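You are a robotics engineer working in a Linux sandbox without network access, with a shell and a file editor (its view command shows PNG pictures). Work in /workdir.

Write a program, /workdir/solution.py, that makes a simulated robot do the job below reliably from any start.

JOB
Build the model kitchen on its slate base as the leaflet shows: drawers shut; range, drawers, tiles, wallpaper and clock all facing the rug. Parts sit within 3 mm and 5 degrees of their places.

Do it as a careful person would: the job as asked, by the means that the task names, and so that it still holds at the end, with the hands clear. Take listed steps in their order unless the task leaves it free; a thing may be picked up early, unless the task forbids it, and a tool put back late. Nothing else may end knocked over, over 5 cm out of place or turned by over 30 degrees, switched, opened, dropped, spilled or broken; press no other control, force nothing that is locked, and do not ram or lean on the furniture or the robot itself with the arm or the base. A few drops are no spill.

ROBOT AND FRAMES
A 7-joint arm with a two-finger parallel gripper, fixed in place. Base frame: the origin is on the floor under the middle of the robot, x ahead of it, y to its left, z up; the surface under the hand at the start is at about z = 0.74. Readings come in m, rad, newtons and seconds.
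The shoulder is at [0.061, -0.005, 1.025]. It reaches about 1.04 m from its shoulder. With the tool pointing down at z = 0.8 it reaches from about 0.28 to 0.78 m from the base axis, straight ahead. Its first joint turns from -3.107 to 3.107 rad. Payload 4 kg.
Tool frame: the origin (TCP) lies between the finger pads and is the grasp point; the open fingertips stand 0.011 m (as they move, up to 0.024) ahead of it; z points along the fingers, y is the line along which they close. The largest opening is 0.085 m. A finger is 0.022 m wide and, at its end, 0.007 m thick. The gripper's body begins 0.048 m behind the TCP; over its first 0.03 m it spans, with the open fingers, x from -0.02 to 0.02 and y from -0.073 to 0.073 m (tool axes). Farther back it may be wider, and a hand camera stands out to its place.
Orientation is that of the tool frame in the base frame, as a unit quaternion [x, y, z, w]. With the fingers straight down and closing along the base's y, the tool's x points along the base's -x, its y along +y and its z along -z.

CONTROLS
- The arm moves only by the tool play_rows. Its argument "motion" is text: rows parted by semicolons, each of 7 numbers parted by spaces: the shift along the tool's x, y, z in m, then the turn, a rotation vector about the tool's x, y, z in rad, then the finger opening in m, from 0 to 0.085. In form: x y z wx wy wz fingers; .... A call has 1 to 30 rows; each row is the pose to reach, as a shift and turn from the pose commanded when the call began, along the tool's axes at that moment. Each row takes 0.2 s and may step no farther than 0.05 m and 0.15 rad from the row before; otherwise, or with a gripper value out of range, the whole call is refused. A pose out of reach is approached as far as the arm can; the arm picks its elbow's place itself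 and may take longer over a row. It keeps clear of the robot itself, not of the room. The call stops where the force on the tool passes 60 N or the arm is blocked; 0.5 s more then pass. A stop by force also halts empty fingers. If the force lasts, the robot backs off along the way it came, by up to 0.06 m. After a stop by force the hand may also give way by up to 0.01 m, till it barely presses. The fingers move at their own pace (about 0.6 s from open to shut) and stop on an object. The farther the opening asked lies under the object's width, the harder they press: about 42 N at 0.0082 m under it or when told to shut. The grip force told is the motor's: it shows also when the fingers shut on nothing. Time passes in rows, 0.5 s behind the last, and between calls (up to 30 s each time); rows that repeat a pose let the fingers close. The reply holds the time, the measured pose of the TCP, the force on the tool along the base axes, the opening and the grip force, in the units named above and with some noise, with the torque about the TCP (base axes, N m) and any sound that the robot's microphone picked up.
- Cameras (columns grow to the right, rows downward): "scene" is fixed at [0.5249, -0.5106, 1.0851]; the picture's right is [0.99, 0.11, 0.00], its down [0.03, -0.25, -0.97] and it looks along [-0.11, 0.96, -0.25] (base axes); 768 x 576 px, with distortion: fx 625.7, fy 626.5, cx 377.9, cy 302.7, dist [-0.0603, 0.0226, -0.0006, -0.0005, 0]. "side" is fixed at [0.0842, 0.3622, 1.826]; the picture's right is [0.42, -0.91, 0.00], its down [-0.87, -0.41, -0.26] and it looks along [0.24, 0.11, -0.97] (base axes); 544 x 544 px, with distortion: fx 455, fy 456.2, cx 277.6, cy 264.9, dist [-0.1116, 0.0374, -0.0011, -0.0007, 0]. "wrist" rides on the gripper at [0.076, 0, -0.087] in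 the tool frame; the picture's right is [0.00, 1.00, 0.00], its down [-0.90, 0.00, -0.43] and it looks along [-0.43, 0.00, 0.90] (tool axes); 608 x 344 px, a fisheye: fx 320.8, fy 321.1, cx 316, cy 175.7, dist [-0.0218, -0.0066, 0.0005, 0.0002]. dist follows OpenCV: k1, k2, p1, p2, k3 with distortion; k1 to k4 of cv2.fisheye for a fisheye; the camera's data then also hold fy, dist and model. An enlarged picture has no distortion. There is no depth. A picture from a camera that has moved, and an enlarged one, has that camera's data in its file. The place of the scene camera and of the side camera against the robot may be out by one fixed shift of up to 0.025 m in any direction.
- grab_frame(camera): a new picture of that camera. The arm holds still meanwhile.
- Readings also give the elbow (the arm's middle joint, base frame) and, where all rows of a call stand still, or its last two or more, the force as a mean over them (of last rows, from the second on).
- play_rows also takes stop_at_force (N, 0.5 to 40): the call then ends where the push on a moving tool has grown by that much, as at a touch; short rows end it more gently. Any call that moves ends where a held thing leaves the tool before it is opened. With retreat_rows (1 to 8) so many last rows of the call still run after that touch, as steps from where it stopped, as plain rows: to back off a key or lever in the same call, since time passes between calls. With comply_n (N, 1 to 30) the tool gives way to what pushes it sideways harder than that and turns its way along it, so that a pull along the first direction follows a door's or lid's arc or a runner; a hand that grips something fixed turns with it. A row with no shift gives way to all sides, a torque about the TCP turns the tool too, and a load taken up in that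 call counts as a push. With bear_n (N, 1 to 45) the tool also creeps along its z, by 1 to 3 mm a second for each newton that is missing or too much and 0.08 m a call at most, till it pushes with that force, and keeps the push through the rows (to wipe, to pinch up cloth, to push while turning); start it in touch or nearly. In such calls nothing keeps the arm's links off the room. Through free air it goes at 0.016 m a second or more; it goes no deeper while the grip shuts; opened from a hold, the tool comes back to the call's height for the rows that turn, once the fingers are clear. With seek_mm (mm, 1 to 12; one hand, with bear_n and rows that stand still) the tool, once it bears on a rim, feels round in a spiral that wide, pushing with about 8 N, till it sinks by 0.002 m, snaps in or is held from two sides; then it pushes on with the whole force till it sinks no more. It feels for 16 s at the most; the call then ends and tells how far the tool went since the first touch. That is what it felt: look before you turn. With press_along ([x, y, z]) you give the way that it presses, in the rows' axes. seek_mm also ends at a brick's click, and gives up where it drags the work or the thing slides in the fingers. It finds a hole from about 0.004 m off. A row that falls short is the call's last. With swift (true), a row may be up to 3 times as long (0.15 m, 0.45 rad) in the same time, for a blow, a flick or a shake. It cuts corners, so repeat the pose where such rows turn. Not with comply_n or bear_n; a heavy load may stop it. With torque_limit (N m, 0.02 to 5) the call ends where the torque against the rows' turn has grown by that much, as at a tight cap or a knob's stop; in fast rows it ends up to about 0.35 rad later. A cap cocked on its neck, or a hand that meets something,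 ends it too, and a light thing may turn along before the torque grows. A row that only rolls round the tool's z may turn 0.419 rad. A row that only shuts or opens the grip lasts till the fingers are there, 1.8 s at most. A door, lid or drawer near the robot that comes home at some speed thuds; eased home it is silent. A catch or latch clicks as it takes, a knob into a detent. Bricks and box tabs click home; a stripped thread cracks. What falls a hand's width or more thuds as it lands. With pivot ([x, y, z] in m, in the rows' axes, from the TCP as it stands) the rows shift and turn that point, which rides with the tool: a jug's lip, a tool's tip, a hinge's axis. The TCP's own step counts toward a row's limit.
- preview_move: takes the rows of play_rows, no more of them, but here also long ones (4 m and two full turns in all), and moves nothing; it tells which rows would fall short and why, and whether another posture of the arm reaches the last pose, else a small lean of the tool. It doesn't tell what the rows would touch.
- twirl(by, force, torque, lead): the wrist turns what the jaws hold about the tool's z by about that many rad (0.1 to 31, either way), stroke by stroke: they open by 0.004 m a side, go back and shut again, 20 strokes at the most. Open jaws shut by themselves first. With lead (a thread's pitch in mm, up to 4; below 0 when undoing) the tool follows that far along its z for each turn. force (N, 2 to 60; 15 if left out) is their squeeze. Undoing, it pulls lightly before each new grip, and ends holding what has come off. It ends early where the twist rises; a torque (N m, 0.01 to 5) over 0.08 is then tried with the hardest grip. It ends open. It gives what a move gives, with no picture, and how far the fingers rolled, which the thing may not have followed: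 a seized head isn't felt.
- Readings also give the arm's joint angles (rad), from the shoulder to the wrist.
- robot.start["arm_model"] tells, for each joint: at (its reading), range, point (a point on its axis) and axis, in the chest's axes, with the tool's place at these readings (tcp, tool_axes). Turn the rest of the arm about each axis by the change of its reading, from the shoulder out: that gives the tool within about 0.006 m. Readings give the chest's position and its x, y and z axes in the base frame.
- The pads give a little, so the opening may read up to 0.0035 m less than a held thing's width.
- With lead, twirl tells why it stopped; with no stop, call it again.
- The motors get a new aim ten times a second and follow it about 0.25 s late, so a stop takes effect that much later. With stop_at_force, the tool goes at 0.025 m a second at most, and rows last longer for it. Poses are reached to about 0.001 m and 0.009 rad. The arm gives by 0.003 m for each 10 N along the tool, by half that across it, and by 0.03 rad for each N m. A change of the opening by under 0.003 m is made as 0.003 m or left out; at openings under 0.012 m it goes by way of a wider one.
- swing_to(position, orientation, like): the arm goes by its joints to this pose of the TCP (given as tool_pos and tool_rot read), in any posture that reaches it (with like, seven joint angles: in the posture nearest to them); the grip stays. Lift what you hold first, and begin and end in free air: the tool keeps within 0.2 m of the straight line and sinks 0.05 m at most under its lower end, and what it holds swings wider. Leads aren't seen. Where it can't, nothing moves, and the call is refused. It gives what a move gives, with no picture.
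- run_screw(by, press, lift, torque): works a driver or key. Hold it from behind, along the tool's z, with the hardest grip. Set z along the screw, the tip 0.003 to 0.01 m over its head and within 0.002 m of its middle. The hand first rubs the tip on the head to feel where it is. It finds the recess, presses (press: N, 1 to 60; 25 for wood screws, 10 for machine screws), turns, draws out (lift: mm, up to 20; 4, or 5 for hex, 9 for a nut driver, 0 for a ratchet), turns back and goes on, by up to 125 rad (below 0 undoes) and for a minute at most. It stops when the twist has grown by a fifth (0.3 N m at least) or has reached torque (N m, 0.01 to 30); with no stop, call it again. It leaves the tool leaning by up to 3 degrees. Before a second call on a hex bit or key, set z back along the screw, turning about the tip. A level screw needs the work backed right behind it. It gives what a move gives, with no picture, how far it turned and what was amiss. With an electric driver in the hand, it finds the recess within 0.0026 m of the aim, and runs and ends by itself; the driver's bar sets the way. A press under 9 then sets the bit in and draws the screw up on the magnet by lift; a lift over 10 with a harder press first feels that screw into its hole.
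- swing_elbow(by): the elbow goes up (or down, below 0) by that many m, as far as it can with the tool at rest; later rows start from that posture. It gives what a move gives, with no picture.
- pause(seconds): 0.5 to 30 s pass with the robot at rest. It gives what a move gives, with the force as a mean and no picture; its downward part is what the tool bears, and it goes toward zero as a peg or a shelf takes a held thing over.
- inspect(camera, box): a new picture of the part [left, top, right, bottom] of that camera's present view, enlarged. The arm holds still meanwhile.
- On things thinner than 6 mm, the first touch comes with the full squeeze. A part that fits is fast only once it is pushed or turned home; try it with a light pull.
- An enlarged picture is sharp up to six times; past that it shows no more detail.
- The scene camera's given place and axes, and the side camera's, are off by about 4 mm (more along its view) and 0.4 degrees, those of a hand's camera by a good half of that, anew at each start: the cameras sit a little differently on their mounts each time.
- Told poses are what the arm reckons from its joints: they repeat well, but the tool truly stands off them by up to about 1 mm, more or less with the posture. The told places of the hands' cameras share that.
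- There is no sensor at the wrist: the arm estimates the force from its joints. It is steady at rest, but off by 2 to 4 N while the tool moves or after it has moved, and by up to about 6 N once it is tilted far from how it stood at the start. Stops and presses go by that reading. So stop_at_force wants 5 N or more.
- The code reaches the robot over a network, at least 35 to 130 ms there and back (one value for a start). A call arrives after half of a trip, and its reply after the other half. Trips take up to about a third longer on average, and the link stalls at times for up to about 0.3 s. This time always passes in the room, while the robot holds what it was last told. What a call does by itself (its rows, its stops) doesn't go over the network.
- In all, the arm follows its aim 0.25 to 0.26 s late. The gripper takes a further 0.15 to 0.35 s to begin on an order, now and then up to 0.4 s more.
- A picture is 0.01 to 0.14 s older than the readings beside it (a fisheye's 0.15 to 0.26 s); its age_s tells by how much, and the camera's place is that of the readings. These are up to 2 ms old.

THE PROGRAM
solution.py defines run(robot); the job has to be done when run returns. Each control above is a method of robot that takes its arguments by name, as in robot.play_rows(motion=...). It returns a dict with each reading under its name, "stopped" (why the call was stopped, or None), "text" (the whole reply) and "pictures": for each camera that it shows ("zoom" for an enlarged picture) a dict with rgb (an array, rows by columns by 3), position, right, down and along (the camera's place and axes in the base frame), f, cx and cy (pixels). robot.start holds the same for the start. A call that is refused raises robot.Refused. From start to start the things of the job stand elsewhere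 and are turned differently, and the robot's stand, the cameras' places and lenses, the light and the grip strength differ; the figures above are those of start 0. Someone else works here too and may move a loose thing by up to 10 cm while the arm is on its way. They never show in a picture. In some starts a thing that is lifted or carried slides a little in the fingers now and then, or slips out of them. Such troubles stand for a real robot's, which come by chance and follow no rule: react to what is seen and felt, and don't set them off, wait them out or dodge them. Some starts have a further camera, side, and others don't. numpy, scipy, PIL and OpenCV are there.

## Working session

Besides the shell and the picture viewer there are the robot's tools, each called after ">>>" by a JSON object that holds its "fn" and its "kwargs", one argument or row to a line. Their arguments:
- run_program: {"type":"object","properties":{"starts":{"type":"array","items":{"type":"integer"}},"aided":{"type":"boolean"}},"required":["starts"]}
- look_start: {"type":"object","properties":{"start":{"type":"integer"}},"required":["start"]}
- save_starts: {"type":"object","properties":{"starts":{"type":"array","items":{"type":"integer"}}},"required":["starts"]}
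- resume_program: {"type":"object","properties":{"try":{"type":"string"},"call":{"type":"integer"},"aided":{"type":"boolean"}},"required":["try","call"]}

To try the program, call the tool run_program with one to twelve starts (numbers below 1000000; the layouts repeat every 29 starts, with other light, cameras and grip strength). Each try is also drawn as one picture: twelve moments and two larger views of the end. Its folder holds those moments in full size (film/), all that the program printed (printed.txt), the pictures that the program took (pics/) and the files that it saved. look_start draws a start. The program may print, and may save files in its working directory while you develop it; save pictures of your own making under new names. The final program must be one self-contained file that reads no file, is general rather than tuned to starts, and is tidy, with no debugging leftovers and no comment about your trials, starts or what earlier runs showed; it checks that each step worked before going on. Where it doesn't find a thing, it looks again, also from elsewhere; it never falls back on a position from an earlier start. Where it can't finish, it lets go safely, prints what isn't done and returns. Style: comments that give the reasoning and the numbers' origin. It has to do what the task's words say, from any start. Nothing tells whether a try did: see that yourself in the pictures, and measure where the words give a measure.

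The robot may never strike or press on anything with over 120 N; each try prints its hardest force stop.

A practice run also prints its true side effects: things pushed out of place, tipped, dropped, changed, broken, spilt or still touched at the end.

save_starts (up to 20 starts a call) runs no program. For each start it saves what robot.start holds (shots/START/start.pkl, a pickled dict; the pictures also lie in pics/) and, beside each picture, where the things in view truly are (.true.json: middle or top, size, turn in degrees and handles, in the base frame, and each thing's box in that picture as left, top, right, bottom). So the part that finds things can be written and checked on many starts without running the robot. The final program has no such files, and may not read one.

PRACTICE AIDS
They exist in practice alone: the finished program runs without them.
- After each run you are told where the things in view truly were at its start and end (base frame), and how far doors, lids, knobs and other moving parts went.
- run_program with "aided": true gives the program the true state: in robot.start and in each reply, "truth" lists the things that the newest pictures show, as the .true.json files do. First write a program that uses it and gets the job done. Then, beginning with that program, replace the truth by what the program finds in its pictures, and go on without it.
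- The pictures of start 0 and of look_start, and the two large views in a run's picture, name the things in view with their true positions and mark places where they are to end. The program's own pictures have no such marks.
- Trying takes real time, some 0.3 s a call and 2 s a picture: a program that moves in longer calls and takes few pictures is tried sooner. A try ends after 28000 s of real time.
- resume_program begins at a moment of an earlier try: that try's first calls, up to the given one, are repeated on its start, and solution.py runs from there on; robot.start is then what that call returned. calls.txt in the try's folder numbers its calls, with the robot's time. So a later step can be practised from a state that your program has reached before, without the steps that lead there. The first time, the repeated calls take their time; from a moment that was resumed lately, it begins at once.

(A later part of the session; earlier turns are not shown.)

View /workdir/view/a.png

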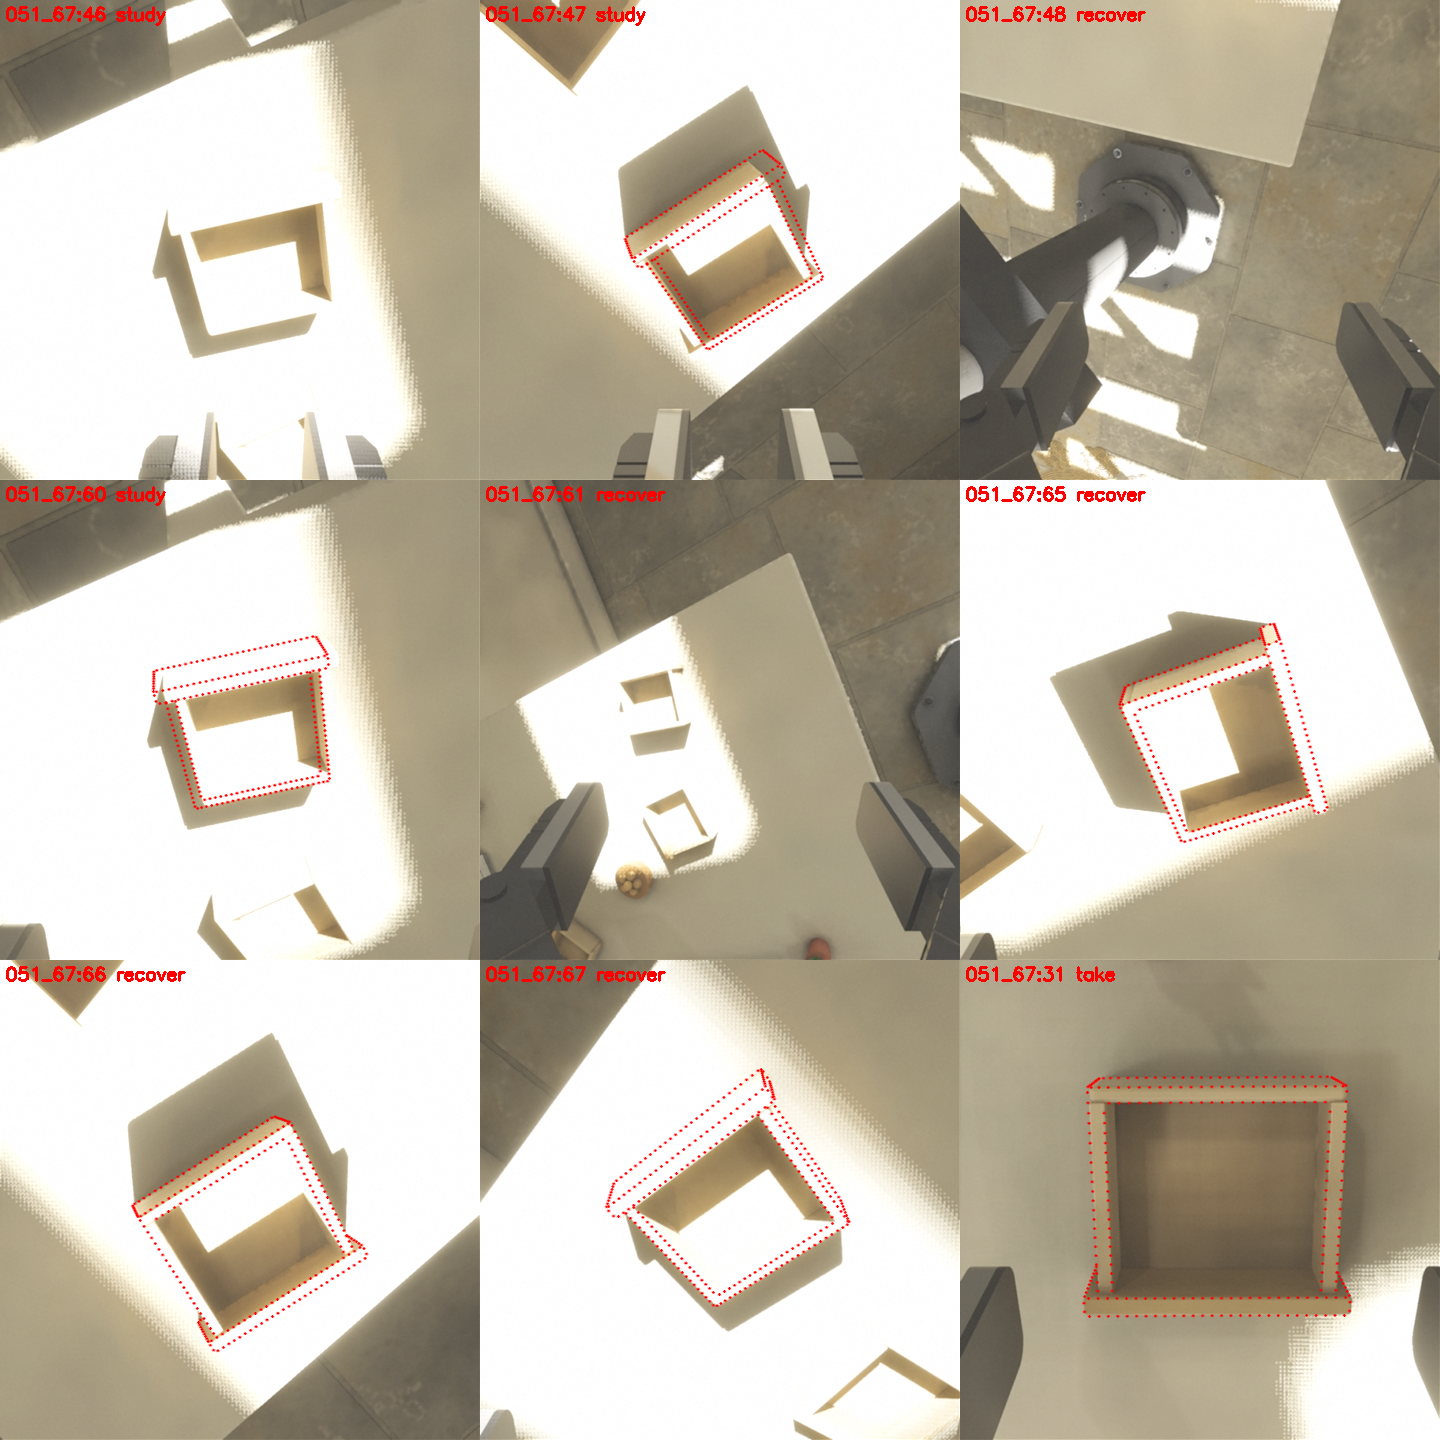

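>>> {"fn": "save_starts", "kwargs": {
  "starts": [100,101,102,103,104,105,106,107,108,109,110,111,112,113,114,115,116,117,118,119]
}}

```text
shots/100: start.pkl, pics/000_scene.true.json, pics/000_wrist.true.json, pics/000_side.true.json
shots/101: start.pkl, pics/000_scene.true.json, pics/000_wrist.true.json, pics/000_side.true.json
shots/102: start.pkl, pics/000_scene.true.json, pics/000_wrist.true.json, pics/000_side.true.json
shots/103: start.pkl, pics/000_scene.true.json, pics/000_wrist.true.json, pics/000_side.true.json
shots/104: start.pkl, pics/000_scene.true.json, pics/000_wrist.true.json, pics/000_side.true.json
shots/105: start.pkl, pics/000_scene.true.json, pics/000_wrist.true.json, pics/000_side.true.json
shots/106: start.pkl, pics/000_scene.true.json, pics/000_wrist.true.json, pics/000_side.true.json
shots/107: start.pkl, pics/000_scene.true.json, pics/000_wrist.true.json, pics/000_side.true.json
shots/108: start.pkl, pics/000_scene.true.json, pics/000_wrist.true.json, pics/000_side.true.json
shots/109: start.pkl, pics/000_scene.true.json, pics/000_wrist.true.json, pics/000_side.true.json
shots/110: start.pkl, pics/000_scene.true.json, pics/000_wrist.true.json, pics/000_side.true.json
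shots/111: start.pkl, pics/000_scene.true.json, pics/000_wrist.true.json, pics/000_side.true.json
shots/112: start.pkl, pics/000_scene.true.json, pics/000_wrist.true.json, pics/000_side.true.json
shots/113: start.pkl, pics/000_scene.true.json, pics/000_wrist.true.json, pics/000_side.true.json
shots/114: start.pkl, pics/000_scene.true.json, pics/000_wrist.true.json, pics/000_side.true.json
shots/115: start.pkl, pics/000_scene.true.json, pics/000_wrist.true.json, pics/000_side.true.json
shots/116: start.pkl, pics/000_scene.true.json, pics/000_wrist.true.json, pics/000_side.true.json
shots/117: start.pkl, pics/000_scene.true.json, pics/000_wrist.true.json, pics/000_side.true.json
shots/118: start.pkl, pics/000_scene.true.json, pics/000_wrist.true.json, pics/000_side.true.json
shots/119: start.pkl, pics/000_scene.true.json, pics/000_wrist.true.json, pics/000_side.true.json
```

```bash
cd /workdir; cat src/f_find.py; sed -n 1,130p src/i_hand.py
```

```text
# ---------------------------------------------------------------- telling things in pictures

def best_views(shape, T, views, others, count):
    X = apply(T, shape.p[::1 + len(shape.p) // 40])
    worth = np.array([view.shows(X, others).mean() ** 2 * view.f / np.linalg.norm(view.eye - X.mean(0)) for view in views])
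    return [views[k] for k in np.argsort(-worth)[:count] if worth[k] > 0.1 * worth.max()]


def level_slack(T, shift, yaw):
    """Slack (see refine) of a thing that stays on a level surface, on whichever side it rests."""
    up = np.abs(T[2, :3])
    return np.r_[shift * np.sqrt(np.maximum(1 - up ** 2, 0)), yaw * up]


def footprint(X):
    return cv2.convexHull((X[:, :2] / MM).astype(np.float32))


def misplaced(shape, T, others, leeway=0.0):
    """Whether it would hang in the air, or run into another thing by more than that share of its outline."""
    corners = apply(T, shape.corners)
    outline, bottom = footprint(corners), corners[:, 2].min()
    carried = on_table = bottom < TABLE + 0.012
    for other, U in others:
        theirs = apply(U, other.corners)
        low = theirs[theirs[:, 2] < bottom + 0.04]
        area = cv2.intersectConvexConvex(outline, footprint(low))[0] if len(low) else 0
        rise = theirs[:, 2].max() - bottom  # pegs stand up to 7 mm out of a top
        if area > 60 + leeway * cv2.contourArea(outline) and (on_table or rise > 8 * MM):
            return True
        carried |= area > 0 and abs(rise) < 8 * MM
    return not carried


def off_hue(colours, tones, table_tones):
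    """How far tones are from the nearest of these colours' hues, which count from the table's. Full sun washes hues out."""
    seen, glare, offs = (tones - table_tones)[..., 1:], np.clip((tones[..., 0] - 4.9) / 0.4, 0, 1), []
    for hue in colours[:, 1:]:
        depth = np.clip(seen @ hue / (hue @ hue + 1e-6), 0.75 - 0.55 * glare, 1.3)
        offs.append(np.linalg.norm(seen - depth[..., None] * hue, axis=-1))
    return np.maximum(np.min(offs, 0) - 0.07 - 0.1 * glare, 0)


def off_colour(kind, T, views, table_tones, others):
    """How much the colour within the outline speaks against this kind; brightness counts against the table round it."""
    shape, random, offs = kind.shape, np.random.default_rng(0), []
    inside = apply(T, shape.middle + 0.75 * np.sqrt(random.random((60, 1))) * (random.choice(shape.p, 60) - shape.middle))
    outside = lathe([(shape.radius + 0.012, TABLE)], *apply(T, shape.middle)[:2])
    for view in views:
        spots = inside[view.shows(inside, others)], outside[view.shows(outside, [*others, (shape, T)])]
        if len(spots[0]):
            tones, table = (view.tones(view.project(X))[:, 0] if len(X) else table_tones[None] for X in spots)
            darker = np.abs(np.median(tones[:, 0]) - np.median(table[:, 0]) - kind.tones(T)[:, 0]).min()
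            offs.append(0.6 * np.median(off_hue(kind.tones(T), tones, table_tones)) + 0.08 * np.clip(darker - 0.35, 0, 1))
    return np.median(offs) if offs else 0.1


def sightings(kind, chart, table_tones, others, count, rest=None, facing=None):
    """Likely poses of that kind of thing on the chart, each with a grade from 0 to about 0.9."""
    shape, leeway, rest = kind.shape, 0.0 if rest is None else 0.4, kind.upright if rest is None else rest
    spins = kind.turns != ROUND or abs(rest[2, 2]) < 0.9
    width, depth, _ = np.ptp(apply(rest, shape.corners), axis=0)
    # From above a thing is easily taken the wrong way round, a nearly square one also sideways.
    ways = np.arange(0, 2 * np.pi, np.pi / 2 if abs(width - depth) < 0.15 * width else np.pi) if spins and kind.turns != 2 else [0]
    blur = min(width, depth, 0.04) / 4 / chart.cell
    tones = cv2.GaussianBlur(np.where(chart.seen[..., None], chart.tones, table_tones), (0, 0), blur)
    handicap = 0.6 * off_hue(kind.tones(rest), tones, table_tones)
    found = []
    for score, place in chart.candidates(shape, rest, 2 * np.pi / max(kind.turns, 1) * spins, handicap):
        poses = [place @ spin(EZ * way) @ rest for way in ways]
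        poses = [T for T in poses if chart.covers(apply(T, shape.corners), 0.03) and not misplaced(shape, T, others, leeway)]
        poses = [T for T in poses if facing is None or unit(facing - T[:3, 3]) @ T[:3, 1] < -0.2]
        views = best_views(shape, poses[0], chart.views, others, 3 if shape.radius < 0.1 else 6) if poses else []
        if not views:
            continue
        if shape.radius > 0.15:  # its long edges say little about where it stands along them
            shifts = [np.outer(spaced(0.09, 0.003), T[:3, 0]) for T in poses]
            poses = [moved(T, s[search(shape, [T], s, views, 0.003, others).argmax()]) for T, s in zip(poses, shifts)]
        T, share, _ = max((refine(shape, T, views, (4, 3, 2, 1.5, 1.2), level_slack(T, 5 * MM, 0.15 * spins), others) for T in poses),
                          key=lambda fit: fit.evidence)
        found.append(((score + share) / 2 - off_colour(kind, T, views, table_tones, others), T))
        if len(found) == count:
            break
    return sorted(found, key=lambda sighting: -sighting[0])


def attitudes(kind, seeds):
    """Poses round these ones, tilted in steps of 6 mm at the rim, and for a small thing all its other attitudes too."""
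    shape, X = kind.shape, apply(seeds[0], kind.core)
    steps = np.arange(-3, 4) * min(6 * MM / shape.radius, 10 * DEG)
    poses = [about(apply(T, kind.core), seeds[0][:3, :3] @ w) @ T for T in seeds for w in across(seeds[0], steps)]
    if shape.radius < 0.06:
        z = np.linspace(-0.99, 0.99, 80)
        ups = np.c_[np.sqrt(1 - z * z)[:, None] * np.c_[np.cos(2.4 * np.arange(80)), np.sin(2.4 * np.arange(80))], z]  # a golden spiral
        if kind.turns == ROUND:
            ups = [turn(EX * a * DEG) @ EZ for a in range(5, 180, 10)]
        tilts = [turn(unit(np.cross(up, EZ)) * np.arccos(up[2])) for up in ups]
        poses += [pose(X, turn(EZ * yaw * DEG) @ R) @ pose(-kind.core) for R in tilts for yaw in range(0, 360, 15)]
    return poses


def across(T, steps):
    """A grid of turns about the two of a pose's axes that are nearest to level."""
    a, b = np.eye(3)[np.argsort(np.abs(T[2, :3]))[:2]]
    return [s * a + t * b for s in steps for t in steps]


def lies(shape, T, others):
    """Whether it touches the table or another thing there, and runs into neither. Pegs may reach into it."""
    height = apply(T, shape.corners)[:, 2].min() - TABLE
    touched = [(other, U) for other, U in others if gap(shape, T, other, U, 3 * MM) < 3 * MM]
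    deepest = min([height] + [other.distance(apply(inv(U) @ T, shape.p)).min() for other, U in touched])
    twins = [np.linalg.norm(apply(U, shape.middle) - apply(T, shape.middle)) < 5 * MM for other, U in touched if other is shape]
    return deepest > -2.5 * MM and (height < 3 * MM or bool(touched)) and not any(twins)


def settle(kind, seeds, views, table_tones, others):
    """The grade and the pose of a thing that lies somewhere near the seeds: any way up, or leaning on something."""
    shape, poses = kind.shape, attitudes(kind, seeds)
    step = max(0.1 * min(shape.radius, 0.04), 2.5 * MM)
    sideways = spaced(max(2 * step, 0.01 * (kind.turns == ROUND), 7.5 * MM), step)
    shifts = np.array(list(itertools.product(sideways, sideways, np.arange(-2, 4) * step)))
    scores = search(shape, poses, shifts, views, step)
    starts = [moved(poses[k], shifts[scores[k].argmax()]) for k in np.argsort(-scores.max(1))[:30]]
    slack = (4 * MM,) * 3 + (0.15, 0.15, 0.15 * (kind.turns != ROUND))
    fits = [refine(shape, T, views, (4, 3, 2, 1.2, 0.8, 0.6), slack, others, blur=BLUR) for T in seeds + starts]
    fits = [fit for fit in fits if lies(shape, fit.T, others)]
    graded = [(fit.evidence - fit.length * off, fit.share - off, fit.T) for fit in fits for off in [off_colour(kind, fit.T, views, table_tones, others)]]
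    _, grade, T = max(graded, key=lambda entry: entry[0], default=(0, 0, seeds[0]))
    return grade, levelled(kind, T)


def levelled(kind, T):
    """The pose without what is mere noise in its tilt; a round thing is spun so that its x is level."""
    middle = apply(T, kind.shape.middle)
    if kind.turns == ROUND and abs(T[2, 2]) < 0.999:
        T = T @ spin(EZ * np.arctan2(T[2, 0], -T[2, 1]))
    up = T[:3, :3] @ max((rest[2, :3] for rest in kind.rests), key=lambda up: up @ T[2, :3])
    if up[2] > np.cos(1.2 * MM / min(kind.shape.radius, 0.04)):
        T = about(middle, unit(np.cross(up, EZ)) * np.arccos(min(up[2], 1))) @ T
        height = apply(T, kind.shape.corners)[:, 2].min() - TABLE
        T = moved(T, EZ * sum(level - height for level in (0, BASE_HEIGHT) if abs(level - height) < 2.5 * MM))
    return T


# ---------------------------------------------------------------- taking and setting down

SQUEEZE = 9 * MM  # under a part's width; gives the hardest grip
TOUCH = 8.0  # N; the estimate of the force wanders by 4 N while the arm moves
LIFT = EZ * 0.01
GRAZE = 1.5 * MM  # the hand's shape is drawn about that much too large
NUDGING_PRESS = 2 * MM  # by which the arm is sprung: about 3.5 N
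CLOSE_FIT = (2.5, 2, 1.5, 1, 0.8, 0.8)


class Lost(Trouble):
    """A thing is not where it was thought to be."""

    def __init__(self, thing, how, fallen=False):
        super().__init__(f"the {thing.kind.name} {how}")
        self.thing, self.fallen = thing, fallen


def traced(shape, T, view, others):
    """A copy of the shape with just those edges that this picture shows, exactly where it shows them.

    Fitted to a later picture, it tells how the thing has moved free of the model's own errors.
    """
    i, _, normal, offset, weight, _ = view.match(shape, T, 0.8 * MM, others)
    trace = copy.copy(shape)
    trace.p, trace.sharp, trace.planes = shape.p.copy(), np.zeros(len(shape.p), bool), []
    trace.p[i] += (normal * offset[:, None]) @ T[:3, :3]
    trace.sharp[i] = weight > 0.3
    return trace


def pad_slack(hold, shift, twist):
    """Slack (see refine) of a held thing, which can only slide and turn between the pads."""
    axis = np.abs(hold[1, :3])
    return np.r_[shift * np.sqrt(np.maximum(1 - axis ** 2, 0)) + 0.2 * MM * axis, twist * axis + 0.002]


class Handler(Scout):
    """Takes things, carries them and sets them down, checking each step with the wrist camera."""

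    def __init__(self, robot):
        super().__init__(robot)
        self.reserved = []  # shapes, with their poses, that nothing may be put aside into
        self.way_back = []  # the poses by which the hand came in among the things

    def picture(self, X, half):
        view = self.arm.picture(X, half)
        if self.held:
            view.blockers.append((self.held.shape, view.tool @ self.hold))
        return view

    def view_of(self, thing, margin=0.012):
        return self.picture(thing.centre, min(thing.shape.radius + margin, 0.12))

    def on_base(self, thing):
        return cv2.intersectConvexConvex(*(footprint(apply(T, shape.corners)) for shape, T in (thing.body, self.base.body)))[0] > 0

    def fits_hand(self, poses, opening, *but):
        return all(joints(T) is not None for T in poses) and self.world.clearance([(hand(opening), T) for T in poses], 0.004, but) > 2.5 * MM

    def fit(self, thing, views, T=None, reaches=CLOSE_FIT):
        """Measures a thing whose height is known. A panel stands in a slot, where it can lean."""
        if not views:
            raise Trouble(f"no view of the {thing.kind.name}")
        T = thing.T if T is None else T
        slack, others = level_slack(T, 3 * MM, 0.06 * (thing.kind.turns != ROUND or abs(T[2, 2]) < 0.9)), self.world.bodies(thing)
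        # A fit that is poor may have caught on the wrong side of a thin wall, so it is begun from beside that too.
        rivals = [moved(T, T[:3, axis] * [1, 1, 0] * side * 2.5 * MM) for axis in np.argsort(np.abs(T[2, :3]))[:2] for side in (1, -1)]
        if thing.kind in IN_RACK:
            most = 2 if self.on_base(thing) else 4  # degrees, by the play of the slots
            slack, rivals = (2 * MM, 0.5 * MM, 0, 0.01, 0, 0.005), [T @ spin(EX * (lean * DEG - T[2, 1])) for lean in range(-most, most + 1)]

        def fitted(U):
            fit = refine(thing.shape, U, views, reaches, slack, others, blur=BLUR)
            too_far = thing.kind in IN_RACK and abs(fit.T[2, 1]) > (most + 0.5) * DEG
            return fit._replace(share=fit.share - 0.25 * too_far)

        fit = fitted(T)
        if fit.share < 0.75 or thing.kind in IN_RACK:
            rival = max(map(fitted, rivals), key=lambda fit: fit.share)
            log(f"  rival {fit.share:.2f} {rival.share:.2f}", (rival.T - fit.T)[:3, 3] / MM) if rival.share > fit.share + 0.06 and thing.kind not in IN_RACK else None  # DEV
            fit = rival if rival.share > fit.share + 0.06 * (thing.kind not in IN_RACK) else fit
        log(f"  fit#{len(SAVED) - 1} {thing.kind.name} {fit.share:.2f} {fit.length / MM:.0f}", (fit.T[:3, 3] - T[:3, 3]) / MM, f"{yaw_of(fit.T @ inv(T)) / DEG:.1f}", f"lean {fit.T[2, 1] / DEG:.2f}" if thing.kind in IN_RACK else "")  # DEV
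        SAVED[-1].setdefault("fits", []).append((thing.kind.name, fit.T))  # DEV
        return fit

    def marked(self, thing, T, views):
        """The share of the thing's front and back marks that show as they should at that pose."""
        share = refine(thing.kind.marks, T, views, (0.8,), level_slack(T, 0.2 * MM, 0), self.world.bodies(thing)).share
        log(f"  marks {share:.2f}") if thing.kind.turns == 1 else None  # DEV
        return share

    def study(self, thing):
        """Measures a loose thing and its neighbours from two sides, which also tells its front from its back."""
        shape, front = thing.shape, -thing.T[:3, 1] if thing.kind.turns == 1 else np.cross(EZ, unit(thing.centre - SHOULDER))
        self.arm.tag = "study"  # DEV
        views = self.looks((around(thing.centre, shape.radius / 2), 0.17 + shape.radius, EZ + side * front, shape.radius + 0.04, [thing])
                           for side in (0.6, -0.6))
        poses = [thing.T] + [about(thing.centre, EZ * np.pi) @ thing.T] * (thing.kind.turns == 1)
        fits = [self.fit(thing, views, T, (4, 3) + CLOSE_FIT) for T in poses]
        fit = max(fits, key=lambda fit: self.marked(thing, fit.T, views) + fit.share)
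        if fit.share < SEEN:
            raise Lost(thing, "has been moved", thing.doubtful)
        thing.T, thing.doubtful = fit.T, False
        for other in self.world.things:
            if other is not thing and other.kind in STOCK and other.place is None and np.linalg.norm(other.centre - thing.centre) < 0.11:
                fit = self.fit(other, views)
                if fit.share > 0.65 and fit.length > 5 * other.shape.radius:
                    other.T = fit.T

    def enter(self, T, **options):
        """A straight move in among the things, noted so that it can be undone."""
        self.way_back.append(self.arm.aim)
        self.move([T], **options)

    def back_out(self):
        while self.way_back:
            self.move([self.way_back.pop()], stride=0.02)

    def reach_for(self, thing, plan):
        """Brings the open fingers round the thing, looking at it again from each step on the way."""
        G, thing.T, views = plan.grasp.G, plan.source, []
        self.arm.tag = "take"  # DEV
        self.arm.grip = plan.opening
        self.go(moved(thing.T @ G, STRAIGHT_UP[-1]))
        above = apply(thing.T, thing.shape.corners)[:, 2].max() + 8 * MM - lowest([(hand(plan.opening), thing.T @ G)])
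        for height in (min(above, 0.055), 0, None):
            views.append(self.view_of(thing))
```

>>> {"fn": "save_starts", "kwargs": {
  "starts": [120,121,122,123,124,125,126,127,128,129,130,131,132,133,134,135,136,137,138,139]
}}

```text
shots/120: start.pkl, pics/000_scene.true.json, pics/000_wrist.true.json, pics/000_side.true.json
shots/121: start.pkl, pics/000_scene.true.json, pics/000_wrist.true.json, pics/000_side.true.json
shots/122: start.pkl, pics/000_scene.true.json, pics/000_wrist.true.json, pics/000_side.true.json
shots/123: start.pkl, pics/000_scene.true.json, pics/000_wrist.true.json, pics/000_side.true.json
shots/124: start.pkl, pics/000_scene.true.json, pics/000_wrist.true.json, pics/000_side.true.json
shots/125: start.pkl, pics/000_scene.true.json, pics/000_wrist.true.json, pics/000_side.true.json
shots/126: start.pkl, pics/000_scene.true.json, pics/000_wrist.true.json, pics/000_side.true.json
shots/127: start.pkl, pics/000_scene.true.json, pics/000_wrist.true.json, pics/000_side.true.json
shots/128: start.pkl, pics/000_scene.true.json, pics/000_wrist.true.json, pics/000_side.true.json
shots/129: start.pkl, pics/000_scene.true.json, pics/000_wrist.true.json, pics/000_side.true.json
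shots/130: start.pkl, pics/000_scene.true.json, pics/000_wrist.true.json, pics/000_side.true.json
shots/131: start.pkl, pics/000_scene.true.json, pics/000_wrist.true.json, pics/000_side.true.json
shots/132: start.pkl, pics/000_scene.true.json, pics/000_wrist.true.json, pics/000_side.true.json
shots/133: start.pkl, pics/000_scene.true.json, pics/000_wrist.true.json, pics/000_side.true.json
shots/134: start.pkl, pics/000_scene.true.json, pics/000_wrist.true.json, pics/000_side.true.json
shots/135: start.pkl, pics/000_scene.true.json, pics/000_wrist.true.json, pics/000_side.true.json
shots/136: start.pkl, pics/000_scene.true.json, pics/000_wrist.true.json, pics/000_side.true.json
shots/137: start.pkl, pics/000_scene.true.json, pics/000_wrist.true.json, pics/000_side.true.json
shots/138: start.pkl, pics/000_scene.true.json, pics/000_wrist.true.json, pics/000_side.true.json
shots/139: start.pkl, pics/000_scene.true.json, pics/000_wrist.true.json, pics/000_side.true.json
```

>>> {"fn": "save_starts", "kwargs": {
  "starts": [140,141,142,143,144,145,146,147,148,149,150,151,152,153,154,155,156,157,158,159]
}}

```text
shots/140: start.pkl, pics/000_scene.true.json, pics/000_wrist.true.json, pics/000_side.true.json
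shots/141: start.pkl, pics/000_scene.true.json, pics/000_wrist.true.json, pics/000_side.true.json
shots/142: start.pkl, pics/000_scene.true.json, pics/000_wrist.true.json, pics/000_side.true.json
shots/143: start.pkl, pics/000_scene.true.json, pics/000_wrist.true.json, pics/000_side.true.json
shots/144: start.pkl, pics/000_scene.true.json, pics/000_wrist.true.json, pics/000_side.true.json
shots/145: start.pkl, pics/000_scene.true.json, pics/000_wrist.true.json, pics/000_side.true.json
shots/146: start.pkl, pics/000_scene.true.json, pics/000_wrist.true.json, pics/000_side.true.json
shots/147: start.pkl, pics/000_scene.true.json, pics/000_wrist.true.json, pics/000_side.true.json
shots/148: start.pkl, pics/000_scene.true.json, pics/000_wrist.true.json, pics/000_side.true.json
shots/149: start.pkl, pics/000_scene.true.json, pics/000_wrist.true.json, pics/000_side.true.json
shots/150: start.pkl, pics/000_scene.true.json, pics/000_wrist.true.json, pics/000_side.true.json
shots/151: start.pkl, pics/000_scene.true.json, pics/000_wrist.true.json, pics/000_side.true.json
shots/152: start.pkl, pics/000_scene.true.json, pics/000_wrist.true.json, pics/000_side.true.json
shots/153: start.pkl, pics/000_scene.true.json, pics/000_wrist.true.json, pics/000_side.true.json
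shots/154: start.pkl, pics/000_scene.true.json, pics/000_wrist.true.json, pics/000_side.true.json
shots/155: start.pkl, pics/000_scene.true.json, pics/000_wrist.true.json, pics/000_side.true.json
shots/156: start.pkl, pics/000_scene.true.json, pics/000_wrist.true.json, pics/000_side.true.json
shots/157: start.pkl, pics/000_scene.true.json, pics/000_wrist.true.json, pics/000_side.true.json
shots/158: start.pkl, pics/000_scene.true.json, pics/000_wrist.true.json, pics/000_side.true.json
shots/159: start.pkl, pics/000_scene.true.json, pics/000_wrist.true.json, pics/000_side.true.json
```

>>> {"fn": "save_starts", "kwargs": {
  "starts": [160,161,162,163,164,165,166,167,168,169,170,171,172,173,174,175,176,177,178,179]
}}

```text
shots/160: start.pkl, pics/000_scene.true.json, pics/000_wrist.true.json, pics/000_side.true.json
shots/161: start.pkl, pics/000_scene.true.json, pics/000_wrist.true.json, pics/000_side.true.json
shots/162: start.pkl, pics/000_scene.true.json, pics/000_wrist.true.json, pics/000_side.true.json
shots/163: start.pkl, pics/000_scene.true.json, pics/000_wrist.true.json, pics/000_side.true.json
shots/164: start.pkl, pics/000_scene.true.json, pics/000_wrist.true.json, pics/000_side.true.json
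shots/165: start.pkl, pics/000_scene.true.json, pics/000_wrist.true.json, pics/000_side.true.json
shots/166: start.pkl, pics/000_scene.true.json, pics/000_wrist.true.json, pics/000_side.true.json
shots/167: start.pkl, pics/000_scene.true.json, pics/000_wrist.true.json, pics/000_side.true.json
shots/168: start.pkl, pics/000_scene.true.json, pics/000_wrist.true.json, pics/000_side.true.json
shots/169: start.pkl, pics/000_scene.true.json, pics/000_wrist.true.json, pics/000_side.true.json
shots/170: start.pkl, pics/000_scene.true.json, pics/000_wrist.true.json, pics/000_side.true.json
shots/171: start.pkl, pics/000_scene.true.json, pics/000_wrist.true.json, pics/000_side.true.json
shots/172: start.pkl, pics/000_scene.true.json, pics/000_wrist.true.json, pics/000_side.true.json
shots/173: start.pkl, pics/000_scene.true.json, pics/000_wrist.true.json, pics/000_side.true.json
shots/174: start.pkl, pics/000_scene.true.json, pics/000_wrist.true.json, pics/000_side.true.json
shots/175: start.pkl, pics/000_scene.true.json, pics/000_wrist.true.json, pics/000_side.true.json
shots/176: start.pkl, pics/000_scene.true.json, pics/000_wrist.true.json, pics/000_side.true.json
shots/177: start.pkl, pics/000_scene.true.json, pics/000_wrist.true.json, pics/000_side.true.json
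shots/178: start.pkl, pics/000_scene.true.json, pics/000_wrist.true.json, pics/000_side.true.json
shots/179: start.pkl, pics/000_scene.true.json, pics/000_wrist.true.json, pics/000_side.true.json
```

```bash
cd /workdir && cat > dev/sun.py <<'E'
import sys,pickle,numpy as np,cv2,glob,os
rows=[]
for d in sorted(glob.glob('/workdir/shots/*'),key=lambda d:int(os.path.basename(d))):
    n=int(os.path.basename(d)); im=cv2.imread(d+'/pics/000_scene.png'); w=cv2.imread(d+'/pics/000_wrist.png')
    sat=(im.min(2)>240); rows.append((n,sat[200:].mean(),(w.min(2)>240).mean(),np.median(im),im))
rows.sort(key=lambda r:-r[1]-r[2]/3)
print([(n,round(a,3),round(b,2)) for n,a,b,_,_ in rows[:24]]); print(len(rows),'darkest',sorted((int(r[3]),r[0]) for r in rows)[:8])
ims=[]
for n,a,b,_,im in rows[:20]:
    im=cv2.resize(im,(384,288),interpolation=cv2.INTER_AREA); cv2.putText(im,str(n),(5,25),0,.8,(0,0,255),2); ims.append(im)
cv2.imwrite('/workdir/view/a.png',np.vstack([np.hstack(ims[i:i+4]) for i in range(0,20,4)]))
E
python3 dev/sun.py
```

```text
[(107, np.float64(0.082), np.float64(0.09)), (16, np.float64(0.071), np.float64(0.02)), (121, np.float64(0.062), np.float64(0.02)), (178, np.float64(0.043), np.float64(0.06)), (132, np.float64(0.042), np.float64(0.05)), (162, np.float64(0.048), np.float64(0.02)), (145, np.float64(0.026), np.float64(0.08)), (124, np.float64(0.009), np.float64(0.13)), (131, np.float64(0.042), np.float64(0.0)), (120, np.float64(0.012), np.float64(0.08)), (127, np.float64(0.022), np.float64(0.05)), (158, np.float64(0.025), np.float64(0.03)), (11, np.float64(0.019), np.float64(0.05)), (163, np.float64(0.0), np.float64(0.09)), (175, np.float64(0.023), np.float64(0.0)), (129, np.float64(0.0), np.float64(0.07)), (23, np.float64(0.019), np.float64(0.01)), (17, np.float64(0.02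), np.float64(0.0)), (156, np.float64(0.019), np.float64(0.0)), (109, np.float64(0.014), np.float64(0.01)), (160, np.float64(0.0), np.float64(0.04)), (112, np.float64(0.005), np.float64(0.02)), (141, np.float64(0.008), np.float64(0.01)), (25, np.float64(0.0), np.float64(0.03))]
109 darkest [(79, 25), (79, 138), (81, 131), (83, 144), (85, 124), (86, 107), (86, 127), (87, 13)]
```

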